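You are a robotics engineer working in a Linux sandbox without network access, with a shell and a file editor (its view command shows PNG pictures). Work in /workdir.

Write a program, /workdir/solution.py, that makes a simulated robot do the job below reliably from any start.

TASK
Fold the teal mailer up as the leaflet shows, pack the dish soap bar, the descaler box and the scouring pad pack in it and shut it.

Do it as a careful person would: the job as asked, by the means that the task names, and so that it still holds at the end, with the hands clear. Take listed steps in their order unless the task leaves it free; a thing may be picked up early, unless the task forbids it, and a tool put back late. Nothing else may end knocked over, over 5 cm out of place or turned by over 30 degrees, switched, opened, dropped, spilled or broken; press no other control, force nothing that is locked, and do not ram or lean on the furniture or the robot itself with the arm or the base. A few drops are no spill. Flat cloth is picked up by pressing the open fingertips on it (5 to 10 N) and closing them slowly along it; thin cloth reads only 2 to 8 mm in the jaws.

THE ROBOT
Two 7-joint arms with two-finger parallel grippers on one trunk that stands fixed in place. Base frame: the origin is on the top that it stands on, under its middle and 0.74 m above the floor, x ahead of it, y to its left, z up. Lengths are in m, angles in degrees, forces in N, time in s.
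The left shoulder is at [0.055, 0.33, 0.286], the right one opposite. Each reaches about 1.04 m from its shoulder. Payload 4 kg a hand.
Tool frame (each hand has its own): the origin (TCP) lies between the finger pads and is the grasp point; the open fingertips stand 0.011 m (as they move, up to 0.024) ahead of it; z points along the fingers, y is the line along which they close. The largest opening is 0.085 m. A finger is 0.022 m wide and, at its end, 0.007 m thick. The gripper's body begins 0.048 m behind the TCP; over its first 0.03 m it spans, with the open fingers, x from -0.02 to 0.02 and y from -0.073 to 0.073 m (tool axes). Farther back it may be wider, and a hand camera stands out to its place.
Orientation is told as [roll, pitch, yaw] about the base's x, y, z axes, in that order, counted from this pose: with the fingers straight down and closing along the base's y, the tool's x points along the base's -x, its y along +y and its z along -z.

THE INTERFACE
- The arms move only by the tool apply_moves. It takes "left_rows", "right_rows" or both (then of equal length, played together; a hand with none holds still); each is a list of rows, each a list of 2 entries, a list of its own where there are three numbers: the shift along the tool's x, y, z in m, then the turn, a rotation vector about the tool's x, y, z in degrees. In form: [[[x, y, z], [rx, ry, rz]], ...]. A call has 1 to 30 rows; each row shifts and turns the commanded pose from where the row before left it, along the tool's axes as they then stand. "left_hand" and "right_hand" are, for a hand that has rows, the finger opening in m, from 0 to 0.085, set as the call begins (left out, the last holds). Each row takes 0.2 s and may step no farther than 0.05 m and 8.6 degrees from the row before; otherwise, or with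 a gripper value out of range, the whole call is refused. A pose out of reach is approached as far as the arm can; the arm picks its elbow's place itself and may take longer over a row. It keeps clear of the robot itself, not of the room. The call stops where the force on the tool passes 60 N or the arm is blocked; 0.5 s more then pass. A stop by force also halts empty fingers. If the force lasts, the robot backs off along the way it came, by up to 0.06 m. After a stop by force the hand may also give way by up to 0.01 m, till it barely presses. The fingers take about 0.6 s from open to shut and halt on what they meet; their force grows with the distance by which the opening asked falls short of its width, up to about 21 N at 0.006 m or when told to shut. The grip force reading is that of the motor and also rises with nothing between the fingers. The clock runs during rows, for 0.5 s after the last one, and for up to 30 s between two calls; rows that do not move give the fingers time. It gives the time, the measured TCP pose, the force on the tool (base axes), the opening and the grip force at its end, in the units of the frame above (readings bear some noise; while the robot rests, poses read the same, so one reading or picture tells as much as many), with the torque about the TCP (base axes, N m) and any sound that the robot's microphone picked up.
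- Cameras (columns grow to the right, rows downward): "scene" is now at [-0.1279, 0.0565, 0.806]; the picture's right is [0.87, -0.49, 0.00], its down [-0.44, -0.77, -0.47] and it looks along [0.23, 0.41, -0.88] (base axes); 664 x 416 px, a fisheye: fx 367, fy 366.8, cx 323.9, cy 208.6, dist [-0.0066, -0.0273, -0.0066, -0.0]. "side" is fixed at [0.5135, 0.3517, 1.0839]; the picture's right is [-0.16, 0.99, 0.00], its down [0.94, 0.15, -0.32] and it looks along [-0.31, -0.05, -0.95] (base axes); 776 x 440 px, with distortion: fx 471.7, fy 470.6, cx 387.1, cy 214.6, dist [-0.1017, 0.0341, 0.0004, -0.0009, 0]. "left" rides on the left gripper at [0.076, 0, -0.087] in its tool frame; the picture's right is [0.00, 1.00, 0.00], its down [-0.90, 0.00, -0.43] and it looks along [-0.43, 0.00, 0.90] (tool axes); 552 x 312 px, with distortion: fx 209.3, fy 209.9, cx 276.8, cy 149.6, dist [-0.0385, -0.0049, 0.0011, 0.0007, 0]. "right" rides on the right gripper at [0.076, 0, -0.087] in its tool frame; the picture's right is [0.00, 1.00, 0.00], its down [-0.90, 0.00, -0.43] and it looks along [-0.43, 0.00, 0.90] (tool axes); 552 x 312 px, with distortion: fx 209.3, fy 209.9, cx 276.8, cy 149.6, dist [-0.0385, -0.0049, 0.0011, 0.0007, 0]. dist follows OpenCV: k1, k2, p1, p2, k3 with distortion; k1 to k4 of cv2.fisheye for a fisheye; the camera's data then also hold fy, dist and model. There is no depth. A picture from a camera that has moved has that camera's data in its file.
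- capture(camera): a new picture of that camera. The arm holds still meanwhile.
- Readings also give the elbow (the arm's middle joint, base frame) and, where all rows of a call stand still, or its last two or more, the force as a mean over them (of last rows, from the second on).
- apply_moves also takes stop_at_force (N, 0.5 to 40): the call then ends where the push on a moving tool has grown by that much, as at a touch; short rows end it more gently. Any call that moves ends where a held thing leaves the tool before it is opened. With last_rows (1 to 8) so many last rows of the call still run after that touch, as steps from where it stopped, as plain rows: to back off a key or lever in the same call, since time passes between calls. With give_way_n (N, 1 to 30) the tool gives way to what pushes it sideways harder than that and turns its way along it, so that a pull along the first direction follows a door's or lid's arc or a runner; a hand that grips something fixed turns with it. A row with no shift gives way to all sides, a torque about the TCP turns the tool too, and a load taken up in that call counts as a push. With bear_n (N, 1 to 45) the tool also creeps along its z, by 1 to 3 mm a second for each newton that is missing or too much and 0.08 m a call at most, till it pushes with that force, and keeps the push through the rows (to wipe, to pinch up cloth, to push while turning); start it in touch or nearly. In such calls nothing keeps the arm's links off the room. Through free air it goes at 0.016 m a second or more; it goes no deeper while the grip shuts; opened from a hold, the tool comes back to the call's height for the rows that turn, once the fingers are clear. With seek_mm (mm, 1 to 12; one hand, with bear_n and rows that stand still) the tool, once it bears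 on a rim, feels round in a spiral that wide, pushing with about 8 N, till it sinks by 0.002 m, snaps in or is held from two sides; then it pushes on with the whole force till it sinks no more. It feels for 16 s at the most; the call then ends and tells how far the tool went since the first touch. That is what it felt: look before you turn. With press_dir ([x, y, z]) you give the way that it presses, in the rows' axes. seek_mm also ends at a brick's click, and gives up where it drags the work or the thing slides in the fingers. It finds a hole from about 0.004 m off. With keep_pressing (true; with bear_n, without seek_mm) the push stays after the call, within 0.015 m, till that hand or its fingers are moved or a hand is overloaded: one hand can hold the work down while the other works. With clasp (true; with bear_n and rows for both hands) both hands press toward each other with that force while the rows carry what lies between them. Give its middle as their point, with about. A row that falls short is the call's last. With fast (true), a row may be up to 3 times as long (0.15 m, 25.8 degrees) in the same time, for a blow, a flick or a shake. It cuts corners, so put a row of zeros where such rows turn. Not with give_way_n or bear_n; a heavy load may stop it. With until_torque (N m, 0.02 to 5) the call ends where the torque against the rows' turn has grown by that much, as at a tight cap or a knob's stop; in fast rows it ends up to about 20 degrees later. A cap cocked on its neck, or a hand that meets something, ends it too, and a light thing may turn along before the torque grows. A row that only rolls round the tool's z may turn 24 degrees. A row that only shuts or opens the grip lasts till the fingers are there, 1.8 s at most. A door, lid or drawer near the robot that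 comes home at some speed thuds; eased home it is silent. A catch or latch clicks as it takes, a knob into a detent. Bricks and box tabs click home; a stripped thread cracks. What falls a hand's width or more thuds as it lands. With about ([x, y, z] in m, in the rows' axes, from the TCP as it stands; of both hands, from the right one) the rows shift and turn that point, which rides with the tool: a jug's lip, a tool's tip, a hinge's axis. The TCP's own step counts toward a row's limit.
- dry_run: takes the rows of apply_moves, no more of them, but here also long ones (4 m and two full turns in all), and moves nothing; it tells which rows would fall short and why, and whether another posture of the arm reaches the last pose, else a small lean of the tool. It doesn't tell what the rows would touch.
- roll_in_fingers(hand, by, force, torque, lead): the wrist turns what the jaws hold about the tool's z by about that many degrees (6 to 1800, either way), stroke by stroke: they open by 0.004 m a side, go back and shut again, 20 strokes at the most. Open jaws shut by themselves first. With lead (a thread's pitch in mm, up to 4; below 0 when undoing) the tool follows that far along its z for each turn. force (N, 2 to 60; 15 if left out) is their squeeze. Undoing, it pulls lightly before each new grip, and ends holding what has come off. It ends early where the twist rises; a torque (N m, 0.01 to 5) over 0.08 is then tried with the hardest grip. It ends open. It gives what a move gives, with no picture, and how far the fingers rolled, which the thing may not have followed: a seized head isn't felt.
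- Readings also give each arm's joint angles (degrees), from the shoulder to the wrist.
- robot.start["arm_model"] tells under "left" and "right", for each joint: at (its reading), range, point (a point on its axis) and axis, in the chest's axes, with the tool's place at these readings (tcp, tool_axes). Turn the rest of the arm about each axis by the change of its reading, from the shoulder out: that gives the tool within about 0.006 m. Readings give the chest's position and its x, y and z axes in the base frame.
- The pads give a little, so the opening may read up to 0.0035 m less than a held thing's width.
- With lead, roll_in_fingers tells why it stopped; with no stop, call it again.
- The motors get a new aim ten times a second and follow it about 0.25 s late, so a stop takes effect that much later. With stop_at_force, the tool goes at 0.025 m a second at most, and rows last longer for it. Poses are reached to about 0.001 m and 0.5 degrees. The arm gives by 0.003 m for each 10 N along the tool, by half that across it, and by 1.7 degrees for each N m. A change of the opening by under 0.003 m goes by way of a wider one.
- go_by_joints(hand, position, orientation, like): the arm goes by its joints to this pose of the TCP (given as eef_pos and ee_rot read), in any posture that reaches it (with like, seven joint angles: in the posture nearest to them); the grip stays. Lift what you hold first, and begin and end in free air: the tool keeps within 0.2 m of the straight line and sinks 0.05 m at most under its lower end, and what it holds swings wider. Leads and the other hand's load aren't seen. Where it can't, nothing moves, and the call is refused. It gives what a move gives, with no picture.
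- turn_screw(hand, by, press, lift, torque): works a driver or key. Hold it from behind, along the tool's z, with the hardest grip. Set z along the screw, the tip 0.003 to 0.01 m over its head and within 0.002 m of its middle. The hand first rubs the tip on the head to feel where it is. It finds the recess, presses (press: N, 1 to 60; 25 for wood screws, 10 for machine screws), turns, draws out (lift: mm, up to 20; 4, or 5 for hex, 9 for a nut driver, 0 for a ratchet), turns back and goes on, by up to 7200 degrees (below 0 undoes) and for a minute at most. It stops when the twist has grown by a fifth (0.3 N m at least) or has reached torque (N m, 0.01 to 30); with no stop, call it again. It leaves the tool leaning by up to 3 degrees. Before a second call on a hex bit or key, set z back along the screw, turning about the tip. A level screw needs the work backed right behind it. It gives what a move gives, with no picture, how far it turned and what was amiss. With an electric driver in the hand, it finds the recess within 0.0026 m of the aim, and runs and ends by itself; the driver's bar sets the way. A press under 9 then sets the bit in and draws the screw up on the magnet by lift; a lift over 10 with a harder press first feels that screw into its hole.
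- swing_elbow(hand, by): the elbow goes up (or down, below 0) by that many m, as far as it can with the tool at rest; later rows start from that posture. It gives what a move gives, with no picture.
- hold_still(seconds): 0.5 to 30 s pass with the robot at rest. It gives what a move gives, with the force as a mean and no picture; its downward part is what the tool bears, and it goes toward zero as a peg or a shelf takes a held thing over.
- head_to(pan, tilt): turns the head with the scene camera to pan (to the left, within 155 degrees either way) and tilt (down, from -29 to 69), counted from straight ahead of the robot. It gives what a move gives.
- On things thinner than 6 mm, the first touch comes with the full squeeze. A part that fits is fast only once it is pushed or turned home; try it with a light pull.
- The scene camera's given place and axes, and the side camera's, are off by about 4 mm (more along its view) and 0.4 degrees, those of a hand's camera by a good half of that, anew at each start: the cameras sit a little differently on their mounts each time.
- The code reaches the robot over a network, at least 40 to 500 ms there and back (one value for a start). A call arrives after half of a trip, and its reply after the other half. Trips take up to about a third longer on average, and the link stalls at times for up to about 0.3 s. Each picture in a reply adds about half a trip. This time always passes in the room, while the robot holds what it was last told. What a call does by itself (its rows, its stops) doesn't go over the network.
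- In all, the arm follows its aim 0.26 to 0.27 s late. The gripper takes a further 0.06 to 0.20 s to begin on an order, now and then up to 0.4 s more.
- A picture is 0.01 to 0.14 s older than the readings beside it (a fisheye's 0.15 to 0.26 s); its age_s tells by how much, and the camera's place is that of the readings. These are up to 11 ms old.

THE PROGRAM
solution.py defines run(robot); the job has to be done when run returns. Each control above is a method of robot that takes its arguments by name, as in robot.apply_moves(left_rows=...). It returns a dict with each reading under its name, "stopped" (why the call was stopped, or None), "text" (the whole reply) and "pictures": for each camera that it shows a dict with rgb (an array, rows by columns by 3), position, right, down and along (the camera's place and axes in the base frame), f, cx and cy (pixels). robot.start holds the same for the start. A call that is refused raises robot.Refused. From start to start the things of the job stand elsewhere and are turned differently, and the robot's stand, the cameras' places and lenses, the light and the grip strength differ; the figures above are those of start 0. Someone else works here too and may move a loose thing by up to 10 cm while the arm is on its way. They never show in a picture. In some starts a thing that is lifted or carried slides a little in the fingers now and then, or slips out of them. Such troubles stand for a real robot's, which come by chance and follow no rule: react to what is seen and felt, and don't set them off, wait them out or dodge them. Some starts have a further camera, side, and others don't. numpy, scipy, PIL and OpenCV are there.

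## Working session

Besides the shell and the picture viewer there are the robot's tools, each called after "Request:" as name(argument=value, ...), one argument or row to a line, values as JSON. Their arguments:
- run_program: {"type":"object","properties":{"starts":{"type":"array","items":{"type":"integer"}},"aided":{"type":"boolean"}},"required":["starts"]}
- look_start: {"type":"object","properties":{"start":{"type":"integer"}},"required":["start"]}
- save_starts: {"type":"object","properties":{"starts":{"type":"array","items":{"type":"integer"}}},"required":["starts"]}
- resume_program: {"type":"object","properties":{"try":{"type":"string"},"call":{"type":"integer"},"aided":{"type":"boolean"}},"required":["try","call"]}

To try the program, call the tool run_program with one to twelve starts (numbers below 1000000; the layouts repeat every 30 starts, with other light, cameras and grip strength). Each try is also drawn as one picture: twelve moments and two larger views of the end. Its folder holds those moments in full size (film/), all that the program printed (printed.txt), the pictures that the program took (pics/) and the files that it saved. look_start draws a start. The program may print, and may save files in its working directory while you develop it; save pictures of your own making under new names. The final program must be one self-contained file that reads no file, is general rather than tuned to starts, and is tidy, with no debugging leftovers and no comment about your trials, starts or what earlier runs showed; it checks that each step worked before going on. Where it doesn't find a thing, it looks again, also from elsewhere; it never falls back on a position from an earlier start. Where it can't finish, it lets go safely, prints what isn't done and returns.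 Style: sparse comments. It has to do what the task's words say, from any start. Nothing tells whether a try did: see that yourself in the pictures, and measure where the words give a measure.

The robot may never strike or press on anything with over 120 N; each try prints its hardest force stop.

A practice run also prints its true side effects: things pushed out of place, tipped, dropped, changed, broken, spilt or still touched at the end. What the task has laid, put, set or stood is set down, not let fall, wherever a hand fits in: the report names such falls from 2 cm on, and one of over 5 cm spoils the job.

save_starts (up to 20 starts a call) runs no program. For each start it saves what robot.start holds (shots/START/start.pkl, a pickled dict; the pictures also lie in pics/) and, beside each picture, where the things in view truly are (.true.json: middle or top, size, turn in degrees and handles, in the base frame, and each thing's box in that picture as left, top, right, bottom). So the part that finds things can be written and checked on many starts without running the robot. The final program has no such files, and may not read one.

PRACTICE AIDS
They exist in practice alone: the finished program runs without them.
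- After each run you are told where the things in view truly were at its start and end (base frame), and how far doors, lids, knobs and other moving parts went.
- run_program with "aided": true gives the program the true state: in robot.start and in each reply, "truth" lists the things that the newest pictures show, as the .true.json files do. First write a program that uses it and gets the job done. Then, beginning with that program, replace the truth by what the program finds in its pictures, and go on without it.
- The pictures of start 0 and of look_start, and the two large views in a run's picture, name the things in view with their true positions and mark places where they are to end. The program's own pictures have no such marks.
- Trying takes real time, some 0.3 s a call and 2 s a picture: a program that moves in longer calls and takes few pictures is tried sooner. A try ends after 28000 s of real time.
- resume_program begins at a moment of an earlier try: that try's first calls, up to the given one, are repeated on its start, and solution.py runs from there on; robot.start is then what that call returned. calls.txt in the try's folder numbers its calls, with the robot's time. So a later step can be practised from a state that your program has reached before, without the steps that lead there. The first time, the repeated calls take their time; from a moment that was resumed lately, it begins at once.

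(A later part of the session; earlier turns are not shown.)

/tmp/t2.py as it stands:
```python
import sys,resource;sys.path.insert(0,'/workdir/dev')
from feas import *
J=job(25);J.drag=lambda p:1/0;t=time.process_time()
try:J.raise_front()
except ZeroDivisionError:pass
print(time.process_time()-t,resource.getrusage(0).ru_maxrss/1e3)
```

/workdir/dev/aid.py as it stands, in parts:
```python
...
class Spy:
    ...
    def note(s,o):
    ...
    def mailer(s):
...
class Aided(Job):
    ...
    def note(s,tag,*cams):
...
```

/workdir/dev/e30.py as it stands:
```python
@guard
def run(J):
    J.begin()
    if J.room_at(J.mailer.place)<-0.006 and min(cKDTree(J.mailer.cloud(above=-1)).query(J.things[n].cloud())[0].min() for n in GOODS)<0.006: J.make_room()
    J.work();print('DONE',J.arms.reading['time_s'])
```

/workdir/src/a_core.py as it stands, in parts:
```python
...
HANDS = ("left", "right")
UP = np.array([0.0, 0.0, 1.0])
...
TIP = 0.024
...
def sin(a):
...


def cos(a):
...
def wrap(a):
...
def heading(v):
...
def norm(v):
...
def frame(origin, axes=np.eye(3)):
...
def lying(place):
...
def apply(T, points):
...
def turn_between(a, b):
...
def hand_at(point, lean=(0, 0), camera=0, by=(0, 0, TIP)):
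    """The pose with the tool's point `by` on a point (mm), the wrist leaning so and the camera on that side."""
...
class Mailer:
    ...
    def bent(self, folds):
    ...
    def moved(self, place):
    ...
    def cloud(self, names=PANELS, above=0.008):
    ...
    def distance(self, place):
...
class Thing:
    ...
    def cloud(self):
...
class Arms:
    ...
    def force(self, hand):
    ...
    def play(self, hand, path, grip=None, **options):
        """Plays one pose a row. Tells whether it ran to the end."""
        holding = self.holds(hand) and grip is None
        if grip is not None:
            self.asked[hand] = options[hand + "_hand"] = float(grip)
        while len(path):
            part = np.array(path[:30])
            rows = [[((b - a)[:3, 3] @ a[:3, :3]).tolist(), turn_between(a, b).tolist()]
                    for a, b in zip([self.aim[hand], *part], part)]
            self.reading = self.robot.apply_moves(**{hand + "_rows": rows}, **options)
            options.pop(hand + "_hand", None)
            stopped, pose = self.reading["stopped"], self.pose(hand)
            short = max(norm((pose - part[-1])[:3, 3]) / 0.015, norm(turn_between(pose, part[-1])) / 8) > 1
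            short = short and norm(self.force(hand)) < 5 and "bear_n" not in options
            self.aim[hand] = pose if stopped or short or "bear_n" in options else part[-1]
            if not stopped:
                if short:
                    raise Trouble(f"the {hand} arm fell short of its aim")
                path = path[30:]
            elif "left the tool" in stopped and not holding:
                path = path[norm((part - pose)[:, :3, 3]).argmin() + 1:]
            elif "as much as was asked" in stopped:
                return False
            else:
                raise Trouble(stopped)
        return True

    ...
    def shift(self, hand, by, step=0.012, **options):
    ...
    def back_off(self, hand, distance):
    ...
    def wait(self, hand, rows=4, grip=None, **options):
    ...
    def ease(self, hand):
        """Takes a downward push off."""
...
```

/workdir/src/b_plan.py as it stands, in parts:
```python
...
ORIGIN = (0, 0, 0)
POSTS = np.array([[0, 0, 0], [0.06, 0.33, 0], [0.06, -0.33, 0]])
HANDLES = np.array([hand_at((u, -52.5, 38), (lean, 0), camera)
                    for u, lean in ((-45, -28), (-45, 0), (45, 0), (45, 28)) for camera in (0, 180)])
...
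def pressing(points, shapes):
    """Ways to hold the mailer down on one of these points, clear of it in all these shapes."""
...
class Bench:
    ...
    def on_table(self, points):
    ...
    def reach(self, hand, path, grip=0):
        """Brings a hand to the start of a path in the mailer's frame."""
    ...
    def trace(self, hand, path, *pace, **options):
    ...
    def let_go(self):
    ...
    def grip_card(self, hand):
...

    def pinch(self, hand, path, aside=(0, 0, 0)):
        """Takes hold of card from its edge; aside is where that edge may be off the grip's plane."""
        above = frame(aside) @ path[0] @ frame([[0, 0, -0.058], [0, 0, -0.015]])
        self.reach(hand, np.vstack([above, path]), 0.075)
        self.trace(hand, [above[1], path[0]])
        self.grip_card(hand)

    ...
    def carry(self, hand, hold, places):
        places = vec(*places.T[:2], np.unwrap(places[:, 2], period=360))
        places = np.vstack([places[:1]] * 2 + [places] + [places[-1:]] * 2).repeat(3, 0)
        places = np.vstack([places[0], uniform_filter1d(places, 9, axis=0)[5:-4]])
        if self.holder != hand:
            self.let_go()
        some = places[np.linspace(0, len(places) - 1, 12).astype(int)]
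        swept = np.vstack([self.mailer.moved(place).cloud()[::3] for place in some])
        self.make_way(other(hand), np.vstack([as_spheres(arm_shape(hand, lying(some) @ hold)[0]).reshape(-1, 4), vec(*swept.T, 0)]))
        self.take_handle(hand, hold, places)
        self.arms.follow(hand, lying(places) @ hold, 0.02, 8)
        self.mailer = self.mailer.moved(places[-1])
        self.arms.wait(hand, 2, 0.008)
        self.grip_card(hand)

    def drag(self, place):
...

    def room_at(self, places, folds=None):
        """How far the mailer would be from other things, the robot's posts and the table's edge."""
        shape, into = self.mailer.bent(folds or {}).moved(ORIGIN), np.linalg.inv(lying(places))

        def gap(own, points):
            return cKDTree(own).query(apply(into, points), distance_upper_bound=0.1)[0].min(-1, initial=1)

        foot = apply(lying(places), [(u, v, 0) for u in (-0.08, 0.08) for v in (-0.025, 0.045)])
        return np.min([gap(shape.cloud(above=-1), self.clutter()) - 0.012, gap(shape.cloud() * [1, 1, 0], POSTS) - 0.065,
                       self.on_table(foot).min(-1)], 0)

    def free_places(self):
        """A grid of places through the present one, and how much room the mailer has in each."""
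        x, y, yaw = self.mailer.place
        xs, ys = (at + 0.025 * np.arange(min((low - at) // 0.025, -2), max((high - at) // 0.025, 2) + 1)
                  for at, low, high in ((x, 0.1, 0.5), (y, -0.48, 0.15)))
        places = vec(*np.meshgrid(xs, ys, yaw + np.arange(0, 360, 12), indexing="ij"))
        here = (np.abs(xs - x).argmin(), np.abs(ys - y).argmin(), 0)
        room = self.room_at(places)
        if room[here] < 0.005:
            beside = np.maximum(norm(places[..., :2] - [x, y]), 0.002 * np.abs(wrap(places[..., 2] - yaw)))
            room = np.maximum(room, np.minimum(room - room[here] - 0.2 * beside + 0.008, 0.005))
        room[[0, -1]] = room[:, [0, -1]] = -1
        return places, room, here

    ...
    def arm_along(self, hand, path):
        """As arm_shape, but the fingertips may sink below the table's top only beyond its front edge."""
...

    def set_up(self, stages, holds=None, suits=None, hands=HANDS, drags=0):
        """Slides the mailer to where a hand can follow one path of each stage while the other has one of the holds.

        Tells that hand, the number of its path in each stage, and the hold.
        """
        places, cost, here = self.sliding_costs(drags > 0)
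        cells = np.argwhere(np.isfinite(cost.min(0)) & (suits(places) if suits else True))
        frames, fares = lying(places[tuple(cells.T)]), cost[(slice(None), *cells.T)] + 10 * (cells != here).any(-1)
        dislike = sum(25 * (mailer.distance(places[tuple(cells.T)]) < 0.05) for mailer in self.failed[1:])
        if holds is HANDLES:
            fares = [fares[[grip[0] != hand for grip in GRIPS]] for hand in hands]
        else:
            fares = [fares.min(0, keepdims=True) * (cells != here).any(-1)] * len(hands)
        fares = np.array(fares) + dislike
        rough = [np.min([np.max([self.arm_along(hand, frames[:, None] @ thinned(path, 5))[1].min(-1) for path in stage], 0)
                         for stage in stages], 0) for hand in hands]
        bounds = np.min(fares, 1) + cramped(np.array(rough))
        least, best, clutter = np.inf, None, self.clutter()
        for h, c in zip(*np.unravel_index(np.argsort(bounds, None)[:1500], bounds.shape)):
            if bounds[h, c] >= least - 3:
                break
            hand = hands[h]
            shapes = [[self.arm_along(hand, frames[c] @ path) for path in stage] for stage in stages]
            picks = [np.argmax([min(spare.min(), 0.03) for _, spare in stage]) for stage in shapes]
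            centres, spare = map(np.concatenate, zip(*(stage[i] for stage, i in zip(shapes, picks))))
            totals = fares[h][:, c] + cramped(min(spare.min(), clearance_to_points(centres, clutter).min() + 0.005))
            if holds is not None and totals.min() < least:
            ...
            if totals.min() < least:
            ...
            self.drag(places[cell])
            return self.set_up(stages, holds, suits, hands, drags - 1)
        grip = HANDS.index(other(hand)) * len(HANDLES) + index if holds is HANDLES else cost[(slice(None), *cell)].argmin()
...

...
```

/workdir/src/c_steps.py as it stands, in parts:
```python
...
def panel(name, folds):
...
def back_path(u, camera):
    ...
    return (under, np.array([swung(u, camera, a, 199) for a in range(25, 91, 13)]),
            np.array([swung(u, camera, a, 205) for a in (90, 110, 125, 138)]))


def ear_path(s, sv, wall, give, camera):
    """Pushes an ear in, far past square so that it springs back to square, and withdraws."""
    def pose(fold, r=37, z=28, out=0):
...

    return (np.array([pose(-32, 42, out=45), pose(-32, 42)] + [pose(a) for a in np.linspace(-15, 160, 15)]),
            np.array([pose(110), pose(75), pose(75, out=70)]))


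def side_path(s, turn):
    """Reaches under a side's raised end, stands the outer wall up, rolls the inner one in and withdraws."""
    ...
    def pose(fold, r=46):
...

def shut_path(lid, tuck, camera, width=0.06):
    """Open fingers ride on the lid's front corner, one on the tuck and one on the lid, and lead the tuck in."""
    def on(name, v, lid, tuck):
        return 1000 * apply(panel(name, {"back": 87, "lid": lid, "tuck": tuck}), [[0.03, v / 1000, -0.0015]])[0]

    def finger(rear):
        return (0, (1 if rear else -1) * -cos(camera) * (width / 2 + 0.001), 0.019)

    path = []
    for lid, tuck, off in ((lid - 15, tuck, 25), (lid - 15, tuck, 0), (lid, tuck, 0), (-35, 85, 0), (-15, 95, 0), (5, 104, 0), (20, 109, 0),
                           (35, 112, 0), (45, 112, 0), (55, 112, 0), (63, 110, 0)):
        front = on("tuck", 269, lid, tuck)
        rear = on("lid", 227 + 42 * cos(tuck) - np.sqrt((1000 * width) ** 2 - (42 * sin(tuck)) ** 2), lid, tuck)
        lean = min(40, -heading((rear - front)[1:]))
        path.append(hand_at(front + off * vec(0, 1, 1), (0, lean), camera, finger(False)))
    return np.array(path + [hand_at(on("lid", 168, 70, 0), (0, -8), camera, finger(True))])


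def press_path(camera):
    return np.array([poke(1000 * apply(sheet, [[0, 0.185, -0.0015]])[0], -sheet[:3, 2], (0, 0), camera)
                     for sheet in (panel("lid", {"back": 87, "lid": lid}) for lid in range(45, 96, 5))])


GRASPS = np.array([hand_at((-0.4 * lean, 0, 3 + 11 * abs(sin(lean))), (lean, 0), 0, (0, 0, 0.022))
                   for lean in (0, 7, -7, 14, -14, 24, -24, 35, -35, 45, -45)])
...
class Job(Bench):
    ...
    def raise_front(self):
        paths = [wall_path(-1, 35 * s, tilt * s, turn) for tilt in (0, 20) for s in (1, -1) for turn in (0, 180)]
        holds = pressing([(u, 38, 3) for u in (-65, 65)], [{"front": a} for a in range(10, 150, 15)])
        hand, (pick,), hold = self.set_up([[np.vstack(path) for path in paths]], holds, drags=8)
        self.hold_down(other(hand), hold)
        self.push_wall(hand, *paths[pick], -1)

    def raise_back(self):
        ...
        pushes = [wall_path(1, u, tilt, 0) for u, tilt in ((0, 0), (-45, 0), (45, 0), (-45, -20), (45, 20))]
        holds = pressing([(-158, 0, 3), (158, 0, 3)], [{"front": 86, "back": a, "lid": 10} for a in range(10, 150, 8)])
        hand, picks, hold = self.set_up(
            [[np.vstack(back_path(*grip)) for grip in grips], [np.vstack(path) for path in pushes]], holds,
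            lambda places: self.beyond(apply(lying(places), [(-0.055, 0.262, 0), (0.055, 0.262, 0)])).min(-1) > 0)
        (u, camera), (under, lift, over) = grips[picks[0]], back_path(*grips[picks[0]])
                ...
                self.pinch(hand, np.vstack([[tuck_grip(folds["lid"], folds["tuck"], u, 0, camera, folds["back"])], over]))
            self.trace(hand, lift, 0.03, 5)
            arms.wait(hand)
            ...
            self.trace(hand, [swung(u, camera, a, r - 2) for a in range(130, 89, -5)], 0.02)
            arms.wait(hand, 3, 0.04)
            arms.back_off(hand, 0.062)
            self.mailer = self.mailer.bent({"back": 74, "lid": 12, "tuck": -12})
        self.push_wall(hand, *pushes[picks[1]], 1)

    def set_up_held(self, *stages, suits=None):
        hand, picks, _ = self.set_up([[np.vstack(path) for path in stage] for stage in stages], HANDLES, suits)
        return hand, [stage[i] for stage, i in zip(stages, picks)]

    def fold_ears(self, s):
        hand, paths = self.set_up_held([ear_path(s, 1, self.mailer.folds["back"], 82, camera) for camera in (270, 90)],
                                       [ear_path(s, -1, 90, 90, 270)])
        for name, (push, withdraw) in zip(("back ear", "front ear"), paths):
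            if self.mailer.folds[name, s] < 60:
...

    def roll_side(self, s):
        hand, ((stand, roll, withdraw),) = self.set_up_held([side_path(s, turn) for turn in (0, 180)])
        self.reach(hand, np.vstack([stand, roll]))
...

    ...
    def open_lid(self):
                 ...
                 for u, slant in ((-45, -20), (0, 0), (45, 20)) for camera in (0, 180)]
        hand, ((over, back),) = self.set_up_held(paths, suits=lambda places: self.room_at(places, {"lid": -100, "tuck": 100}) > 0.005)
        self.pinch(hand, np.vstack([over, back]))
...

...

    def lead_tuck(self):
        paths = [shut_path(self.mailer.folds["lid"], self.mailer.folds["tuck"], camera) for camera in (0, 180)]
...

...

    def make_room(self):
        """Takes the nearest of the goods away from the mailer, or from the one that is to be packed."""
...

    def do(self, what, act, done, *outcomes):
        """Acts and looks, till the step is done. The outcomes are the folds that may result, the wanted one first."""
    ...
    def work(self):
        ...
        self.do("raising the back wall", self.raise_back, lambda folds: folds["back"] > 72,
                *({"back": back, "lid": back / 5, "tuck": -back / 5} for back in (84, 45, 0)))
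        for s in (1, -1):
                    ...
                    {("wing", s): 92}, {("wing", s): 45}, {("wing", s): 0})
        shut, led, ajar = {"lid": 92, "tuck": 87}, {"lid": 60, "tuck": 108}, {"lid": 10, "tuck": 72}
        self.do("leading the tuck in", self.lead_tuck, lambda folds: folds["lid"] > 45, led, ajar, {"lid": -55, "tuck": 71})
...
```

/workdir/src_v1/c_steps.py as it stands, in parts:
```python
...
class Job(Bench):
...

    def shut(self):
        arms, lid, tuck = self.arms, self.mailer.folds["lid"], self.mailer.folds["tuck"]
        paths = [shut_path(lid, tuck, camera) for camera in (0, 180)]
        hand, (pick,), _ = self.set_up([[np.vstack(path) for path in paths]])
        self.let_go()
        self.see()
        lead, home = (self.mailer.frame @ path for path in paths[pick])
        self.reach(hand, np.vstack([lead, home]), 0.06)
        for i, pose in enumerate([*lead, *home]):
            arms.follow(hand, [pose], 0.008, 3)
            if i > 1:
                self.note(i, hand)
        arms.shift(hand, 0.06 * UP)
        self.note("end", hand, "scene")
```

```bash
cd /workdir && python3 - <<'E'
p='src/a_core.py';s=open(p).read()
s=s.replace('''            short = max(norm((pose - part[-1])[:3, 3]) / 0.015, norm(turn_between(pose, part[-1])) / 8) > 1
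            short = short and norm(self.force(hand)) < 5 and "bear_n" not in options
            self.aim[hand] = pose if stopped or short or "bear_n" in options else part[-1]
''','''            off = max(norm((pose - part[-1])[:3, 3]), 0.002 * norm(turn_between(pose, part[-1])))
            short = off > 0.012 and "out of reach" in self.reading["text"]
            adrift = off > 0.0045 and norm(self.force(hand)) < 3
            self.aim[hand] = pose if stopped or short or adrift or "bear_n" in options else part[-1]
''')
open(p,'w').write(s)

p='src/b_plan.py';s=open(p).read()
a=s.index('    def room_at(');b=s.index('    def free_places(')
s=s[:a]+'''    def room_at(self, places, shapes=({},)):
        """How far the mailer, in these shapes, would be from the robot's posts, the table's edge and each other thing."""
        own = np.vstack([self.mailer.bent(folds).moved(ORIGIN).cloud(above=-1) for folds in shapes])
        into = np.linalg.inv(lying(places))

        def gap(own, points):
            return cKDTree(own * [1, 1, 0]).query(apply(into, points[points[:, 2] < 0.01]), distance_upper_bound=0.1)[0].min(-1, initial=0.1)

        return np.array([gap(own[own[:, 2] > 0.008], POSTS) - 0.065, self.footing(places, 70, (10, 45)), gap(own, self.walls) - 0.015]
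                        + [gap(own, thing.cloud()) - 0.012 for thing in self.things.values()])

    def footing(self, places, u, vs):
        return self.on_table(apply(lying(places), np.array([(s * u, v, 0) for s in (1, -1) for v in vs]) / 1000)).min(-1)

'''+s[b:]
s=s.replace('''        if room[here] < 0.005:
            beside = np.maximum(norm(places[..., :2] - [x, y]), 0.002 * np.abs(wrap(places[..., 2] - yaw)))
            room = np.maximum(room, np.minimum(room - room[here] - 0.2 * beside + 0.008, 0.005))
''','''        escape = 0.008 - 0.2 * self.mailer.distance(places)
        room = np.min([np.maximum(gap, np.minimum(gap - gap[here] + escape, 0.005)) for gap in room], 0)
''')
s=s.replace("def set_up(self, stages, holds=None, suits=None, hands=HANDS, drags=0):","def set_up(self, stages, holds=None, shapes=({},), suits=None, hands=HANDS, drags=0):")
s=s.replace('''        cells = np.argwhere(np.isfinite(cost.min(0)) & (suits(places) if suits else True))
''','''        fits = np.isfinite(cost.min(0)) & (suits(places) if suits else self.footing(places, 82, [-20]) > 0)
        fits[fits] = self.room_at(places[fits], shapes)[0] > 0
        cells = np.argwhere(fits)
''')
s=s.replace("return self.set_up(stages, holds, suits, hands, drags - 1)","return self.set_up(stages, holds, shapes, suits, hands, drags - 1)")
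s=s.replace('''        Tells that hand, the number''','''        The shapes are the folds that it goes through. Tells that hand, the number''')
open(p,'w').write(s)

p='src/c_steps.py';s=open(p).read()
s=s.replace('''        holds = pressing([(u, 38, 3) for u in (-65, 65)], [{"front": a} for a in range(10, 150, 15)])
        hand, (pick,), hold = self.set_up([[np.vstack(path) for path in paths]], holds, drags=8)
''','''        shapes = [{"front": a} for a in range(10, 150, 15)]
        hand, (pick,), hold = self.set_up([[np.vstack(path) for path in paths]], pressing([(-65, 38, 3), (65, 38, 3)], shapes),
                                          shapes, lambda places: True, drags=8)
''')
s=s.replace('''        holds = pressing([(-158, 0, 3), (158, 0, 3)], [{"front": 86, "back": a, "lid": 10} for a in range(10, 150, 8)])
''','''        shapes = [{"front": 86, "back": a, "lid": 10} for a in range(2, 150, 8)]
        holds = pressing([(-158, 0, 3), (158, 0, 3)], shapes)
''').replace("[np.vstack(path) for path in pushes]], holds,\n","[np.vstack(path) for path in pushes]], holds, shapes,\n")
a=s.index('            self.trace(hand, lift, 0.03, 5)');b=s.index('            arms.wait(hand, 3, 0.04)\n            arms.back_off(hand, 0.062)\n            self.mailer')
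s=s[:a]+'''            self.trace(hand, [*lift, *over], 0.03, 5)
            arms.wait(hand, 8)
            self.note("pulled", "scene")
            self.trace(hand, over[::-1], 0.02)
            # Buckling it creases the lid forward, whose weight then keeps the wall upright.
            self.reseat(hand)
            arms.shift(hand, -0.0125 * UP, 0.003)
            arms.wait(hand, 12)
            self.note("buckled", "scene")
            arms.shift(hand, 0.009 * UP, 0.003)
'''+s[b:]
s=s.replace('''self.mailer.bent({"back": 74, "lid": 12, "tuck": -12})''','''self.mailer.bent({"back": 74, "lid": 20, "tuck": -12})''')
s=s.replace("for a in (90, 110, 125, 138)]","for a in np.linspace(90, 138, 7)]")
s=s.replace("def ear_path(s, sv, wall, give, camera):","def ear_path(s, sv, ear, wall, give, camera):")
s=s.replace("[pose(-32, 42, out=45), pose(-32, 42)] + [pose(a) for a in np.linspace(-15, 160, 15)]","[pose(ear - 22, 42, out=45), pose(ear - 22, 42)] + [pose(a) for a in np.linspace(ear - 5, 160, 15)]")
s=s.replace('''    def set_up_held(self, *stages, suits=None):
        hand, picks, _ = self.set_up([[np.vstack(path) for path in stage] for stage in stages], HANDLES, suits)''','''    def set_up_held(self, *stages, shapes=({},)):
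        hand, picks, _ = self.set_up([[np.vstack(path) for path in stage] for stage in stages], HANDLES, shapes)''')
s=s.replace('''        hand, paths = self.set_up_held([ear_path(s, 1, self.mailer.folds["back"], 82, camera) for camera in (270, 90)],
                                       [ear_path(s, -1, 90, 90, 270)])
''','''        back, front = (min(self.mailer.folds[name, s], -10) for name in ("back ear", "front ear"))
        hand, paths = self.set_up_held([ear_path(s, 1, back, self.mailer.folds["back"], 82, camera) for camera in (270, 90)],
                                       [ear_path(s, -1, front, 90, 90, 270)])
''')
s=s.replace("self.set_up_held([side_path(s, turn) for turn in (0, 180)])","self.set_up_held([side_path(s, turn) for turn in (0, 180)], shapes=[{(\"side\", s): 10}])")
s=s.replace('''self.set_up_held(paths, suits=lambda places: self.room_at(places, {"lid": -100, "tuck": 100}) > 0.005)''','''self.set_up_held(paths, shapes=[{"lid": -100, "tuck": 100}])''')
a=s.index('def shut_path(');b=s.index('GRASPS = ')
s=s[:a]+'''def shut_path(lid, tuck, camera, width=0.06):
    """Open fingers ride on the lid's front corner and lead the tuck in; then the rear one presses the lid home."""
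    def on(name, v, lid, tuck=0):
        return 1000 * apply(panel(name, {"back": 87, "lid": lid, "tuck": tuck}), [[0.03, v / 1000, -0.0015]])[0]

    def finger(rear):
        return (0, (1 if rear else -1) * -cos(camera) * (width / 2 + 0.001), 0.019)

    def astride(lid, tuck):
        front = on("tuck", 269, lid, tuck)
        rear = on("lid", 227 + 42 * cos(tuck) - np.sqrt((1000 * width) ** 2 - (42 * sin(tuck)) ** 2), lid)
        return hand_at(front, (0, min(40, -heading((rear - front)[1:]))), camera, finger(False))

    half = max(35, lid + 3)
    bending = [(lid + (half - lid) * t, tuck + (112 - tuck) * sin(90 * t)) for t in np.linspace(0, 1, 7)]
    lead = [astride(*folds) for folds in [(lid - 15, tuck), *bending, *np.linspace((half, 112), (63, 110), 4)[1:]]]
    press = [hand_at(on("lid", v, lid), (0, lean), camera, finger(True))
             for v, lid, lean in ((168, 68, -8), (176, 68, 10), (176, 69, 33), (176, 80, 22), (176, 90, 11), (176, 96, 9))]
    return np.array([frame([0, 0.02 * (lid < 0), 0.03]) @ lead[0], *lead]), np.array(press)


'''+s[b:]
a=s.index('    def lead_tuck(');b=s.index('    def make_room(')
s=s[:a]+'''    def shut(self):
        arms, lid, tuck = self.arms, self.mailer.folds["lid"], self.mailer.folds["tuck"]
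        paths = [shut_path(lid, tuck, camera) for camera in (0, 180)]
        if lid > 55 and tuck > 85:
            paths = [(press[2] @ frame([[0, 0, -0.02], ORIGIN]), press[2:]) for _, press in paths]
        stay = (lambda places: self.mailer.distance(places) < 0.001) if lid > 0 else None
        hand, (pick,), _ = self.set_up([[np.vstack(path) for path in paths]], suits=stay)
        lead, press = paths[pick]
        self.let_go()
        self.reach(hand, np.vstack([lead, press]), 0.06)
        self.trace(hand, lead, 0.008, 3)
        arms.wait(hand, 8)
        self.note("led", hand)
        self.trace(hand, press[:-3], 0.004, 4)
        self.note("turned", hand)
        self.trace(hand, press[-3:], 0.003, stop_at_force=10)
        arms.wait(hand, 15, bear_n=14)
        self.note("pressed %.4f" % (arms.pose(hand)[2, 3] - TIP), hand)
        arms.ease(hand)
        arms.shift(hand, 0.05 * UP, 0.006)

'''+s[b:]
a=s.index('        shut, led, ajar =')
s=s[:a]+'''        self.do("shutting the lid", self.shut, lambda folds: folds["lid"] > 85 and folds["tuck"] > 75,
                *({"lid": lid, "tuck": tuck} for lid, tuck in ((92, 87), (62, 106), (46, 62), (22, 74), (-55, 71))))
'''
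s=s.replace('''{"back": back, "lid": back / 5, "tuck": -back / 5}''','''{"back": back, "lid": back / 4, "tuck": -back / 8}''')
open(p,'w').write(s)
p='dev/e30.py';s=open(p).read()
s=s.replace("J.room_at(J.mailer.place)<-0.006 and ","")
open(p,'w').write(s)
E
dev/mk e30; python3 /tmp/t2.py; dev/fk 4,8,9,25 16,14,10,0
```

```text
0.911033899 183.36
4 |rafr d <TypeError("unsupported operand type(s) for |: 'dict' and 'list'") [('run', 1337), ('work', 1197), ('do', 1310)>
8 |rafr d <TypeError("unsupported operand type(s) for |: 'dict' and 'list'") [('run', 1337), ('work', 1197), ('do', 1310)>
9 |rafr d <TypeError("unsupported operand type(s) for |: 'dict' and 'list'") [('run', 1337), ('work', 1197), ('do', 1310)>
25 |rafr d <TypeError("unsupported operand type(s) for |: 'dict' and 'list'") [('run', 1337), ('work', 1197), ('do', 1310)>
4.7 s
16 <aside dish soap bar [0.39 0.37 0.  ]> |rafr d <TypeError("unsupported operand type(s) for |: 'dict' and 'list'") [('run', 1337), ('work', 1197), ('do', 1310)>
14 |rafr d <TypeError("unsupported operand type(s) for |: 'dict' and 'list'") [('run', 1337), ('work', 1197), ('do', 1310)>
10 |rafr d <TypeError("unsupported operand type(s) for |: 'dict' and 'list'") [('run', 1337), ('work', 1197), ('do', 1310)>
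0 |rafr d <TypeError("unsupported operand type(s) for |: 'dict' and 'list'") [('run', 1337), ('work', 1197), ('do', 1310)>
5.5 s
```

```bash
cd /workdir && python3 - <<'E'
p='src/b_plan.py';s=open(p).read()
s=s.replace("            shapes = [[self.arm_along(hand","            arms = [[self.arm_along(hand").replace("for stage in shapes]","for stage in arms]").replace("zip(shapes, picks)","zip(arms, picks)")
open(p,'w').write(s)
E
dev/mk e30; dev/fk 4,8,9,25 16,14,10,0
```

```text
4 |rafr d d d R14 |raba c R14 <AttributeError("'Aided' object has no attribute 'reseat'") [('run', 1337), ('work', 1199), ('do', 1310), ('do'>
8 |rafr d <aside descaler box [  0.48   0.31 270.  ]> d R14 |raba c R18 <AttributeError("'Aided' object has no attribute 'reseat'") [('run', 1337), ('work', 1199), ('do', 1310), ('do'>
9 |rafr d d R10 |raba c R18 <AttributeError("'Aided' object has no attribute 'reseat'") [('run', 1337), ('work', 1199), ('do', 1310), ('do'>
25 |rafr d d L31 |raba c R18 <AttributeError("'Aided' object has no attribute 'reseat'") [('run', 1337), ('work', 1199), ('do', 1310), ('do'>
18.8 s
16 <aside dish soap bar [0.39 0.37 0.  ]> |rafr d d d R14 |raba c R18 <AttributeError("'Aided' object has no attribute 'reseat'") [('run', 1337), ('work', 1199), ('do', 1310), ('do'>
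14 |rafr d d R14 |raba c R18 <AttributeError("'Aided' object has no attribute 'reseat'") [('run', 1337), ('work', 1199), ('do', 1310), ('do'>
10 |rafr d d R14 |raba c R18 <AttributeError("'Aided' object has no attribute 'reseat'") [('run', 1337), ('work', 1199), ('do', 1310), ('do'>
0 |rafr d L26 |raba c L18 <AttributeError("'Aided' object has no attribute 'reseat'") [('run', 1337), ('work', 1199), ('do', 1310), ('do'>
15.7 s
```

```bash
cd /workdir && python3 - <<'E'
p='src/b_plan.py';s=open(p).read()
s=s.replace('''        self.arms.wait(hand, 2, 0.008)
        self.grip_card(hand)
''','''        self.reseat(hand)
''').replace('''    def pinch(self''','''    def reseat(self, hand):
        self.arms.wait(hand, 2, 0.008)
        self.grip_card(hand)

    def pinch(self''')
open(p,'w').write(s)
E
dev/mk e30; dev/fk 4,8,9,25,1,2,3,5,6,7,11,12,13,15,17 16,14,10,0,18,19,20,21,22,23,24,26,27,28,29 | sed -E 's/\|[a-z]{4}//g;s/<DONE 0.0>/ok/;s/ +/ /g;s/<aside [^>]*>/A/g;s/<rake [^>]*>/K/g'
```

```text
4 d d d R14 c R14 c R24 c R7 R25 c R24 c R41 c R40 R75 L41 L40 R66 c R62 c L28 c R35 ok
8 d A d R14 c R18 c R24 c c R30 c R11 c R24 R41 c R36 R78 R32 L30 R40 c R22 c R32 c R32 ok
9 d d R10 c R18 c R24 c c R33 c R25 c R24 R41 c R30 R107 L82 L99 L115 L29 c R35 c L30 ok
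25 d d L31 c R18 c R24 c c R41 c R24 c L24 c R41 c R28 R42 L67 L84 A c L30 c R45 c R30 ok
1 d L14 c R18 c R24 c c R26 c R32 c R24 R41 c R36 R34 R82 K A c L29 L69 R48 c R29 ok
2 d d L29 c R18 c R23 c R27 c R29 c R24 R41 c R26 R80 R41 R44 c L28 L54 R34 c R53 ok
3 d R14 c R18 c <folding the ears in: no free way for the left arm> c R24 c R38 c R29 L24 c L35 c L30 L99 c L35 R15 L28 R64 L61 c R37 ok
5 d d R14 c R18 c R24 c c R32 c R25 c R24 R41 c R33 R76 A R82 R58 c L34 L69 R41 c R34 ok
6 d d R14 c R18 c R24 c L41 c L39 c R24 R41 c R32 c R80 R51 c L26 R63 L69 R20 c R26 ok
7 d d d R14 c R18 c R24 c R24 c R27 L24 c L29 c L28 L83 R36 c L27 L24 R26 L28 c R27 ok
11 d d d R18 c R18 c R24 c c R29 c R29 c R24 R41 c R26 R79 K A A R66 R60 R33 c L40 c R38 c R35 ok
12 d d d R14 c R18 c R24 c c R25 c R30 c R24 R41 c R48 R33 c L38 R77 L31 L20 R43 c R31 ok
13 d R14 c R18 c R24 c L32 c L27 R24 R35 c R44 R74 A R82 R72 c L30 L69 R38 c R35 ok
15 d R14 c R18 c R24 c L36 c L37 c R24 R38 c R29 c R80 R54 c L29 L26 L69 R40 c R26 ok
17 d d R14 c R18 c R24 c L30 c L31 R24 R41 c R28 R35 c L39 R72 L32 L69 R51 c R29 ok
409.1 s
16 A d d d R14 c R18 c R24 c R13 R20 c R24 R41 c R38 c R78 L31 L76 R40 c R25 c R32 c R40 ok
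14 d d R14 c R18 c R24 c c R41 c R22 c R24 c R41 c R36 R31 L44 L44 R96 c L29 c R40 c R64 ok
10 d d R14 c R18 c R24 c R36 c R28 c R24 R41 c R43 R70 L40 L40 L40 c R31 <folding a wing in: no free way for the right arm> c R30 c R27 ok
0 d L26 c L18 c R24 c L41 c L29 c R24 c R41 R12 R107 L82 L99 L110 c L29 c R45 c L26 ok
18 d R14 c R18 c R22 c c R26 R29 c R24 R41 c R25 c R80 R60 c L26 L23 L69 R37 c R42 ok
19 d d L14 c R18 c R24 c c R31 c R26 c R24 R41 c L25 L69 A K A c R31 R30 R29 R31 c L86 c L49 ok
20 d L30 c R18 c R24 c c R41 c R28 c L24 c R39 R24 R35 L71 L83 L99 c R36 L103 R11 ok
21 d R5 c R18 c R24 c R27 c R26 L24 c L26 c L32 L99 R26 c L31 K A L28 R30 L15 c R24 ok
22 d d R21 c R18 c R24 c R23 c R28 L24 c L23 c L26 L96 K A R28 c L27 R19 R41 L35 c L26 ok
23 d R14 c R18 c R24 c c L31 c L38 c R24 R37 c R30 R78 R82 R37 c L29 L14 c R35 c R25 ok
24 d d L31 c R18 c R24 c L26 L33 c R24 c R41 c R27 R35 L52 L37 R106 c R34 L103 c R30 ok
26 d L14 c R18 c R24 c L41 c L32 c R24 R41 c R31 R77 c L30 R56 K A R60 L23 R35 c R30 ok
27 d R11 c R18 c R24 c R26 c R26 L24 c L25 c L34 L99 c L32 R14 L25 R63 L58 c R28 ok
28 d d R14 c R18 c R24 c L41 c L24 c R24 R41 c R25 R79 R50 c L32 A L32 R53 c L69 R41 c R37 ok
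29 d R10 c R18 c R24 c R41 c R27 c L24 c R36 R29 R35 L43 L74 K A R87 c L36 c R61 c R33 ok
395.8 s
```

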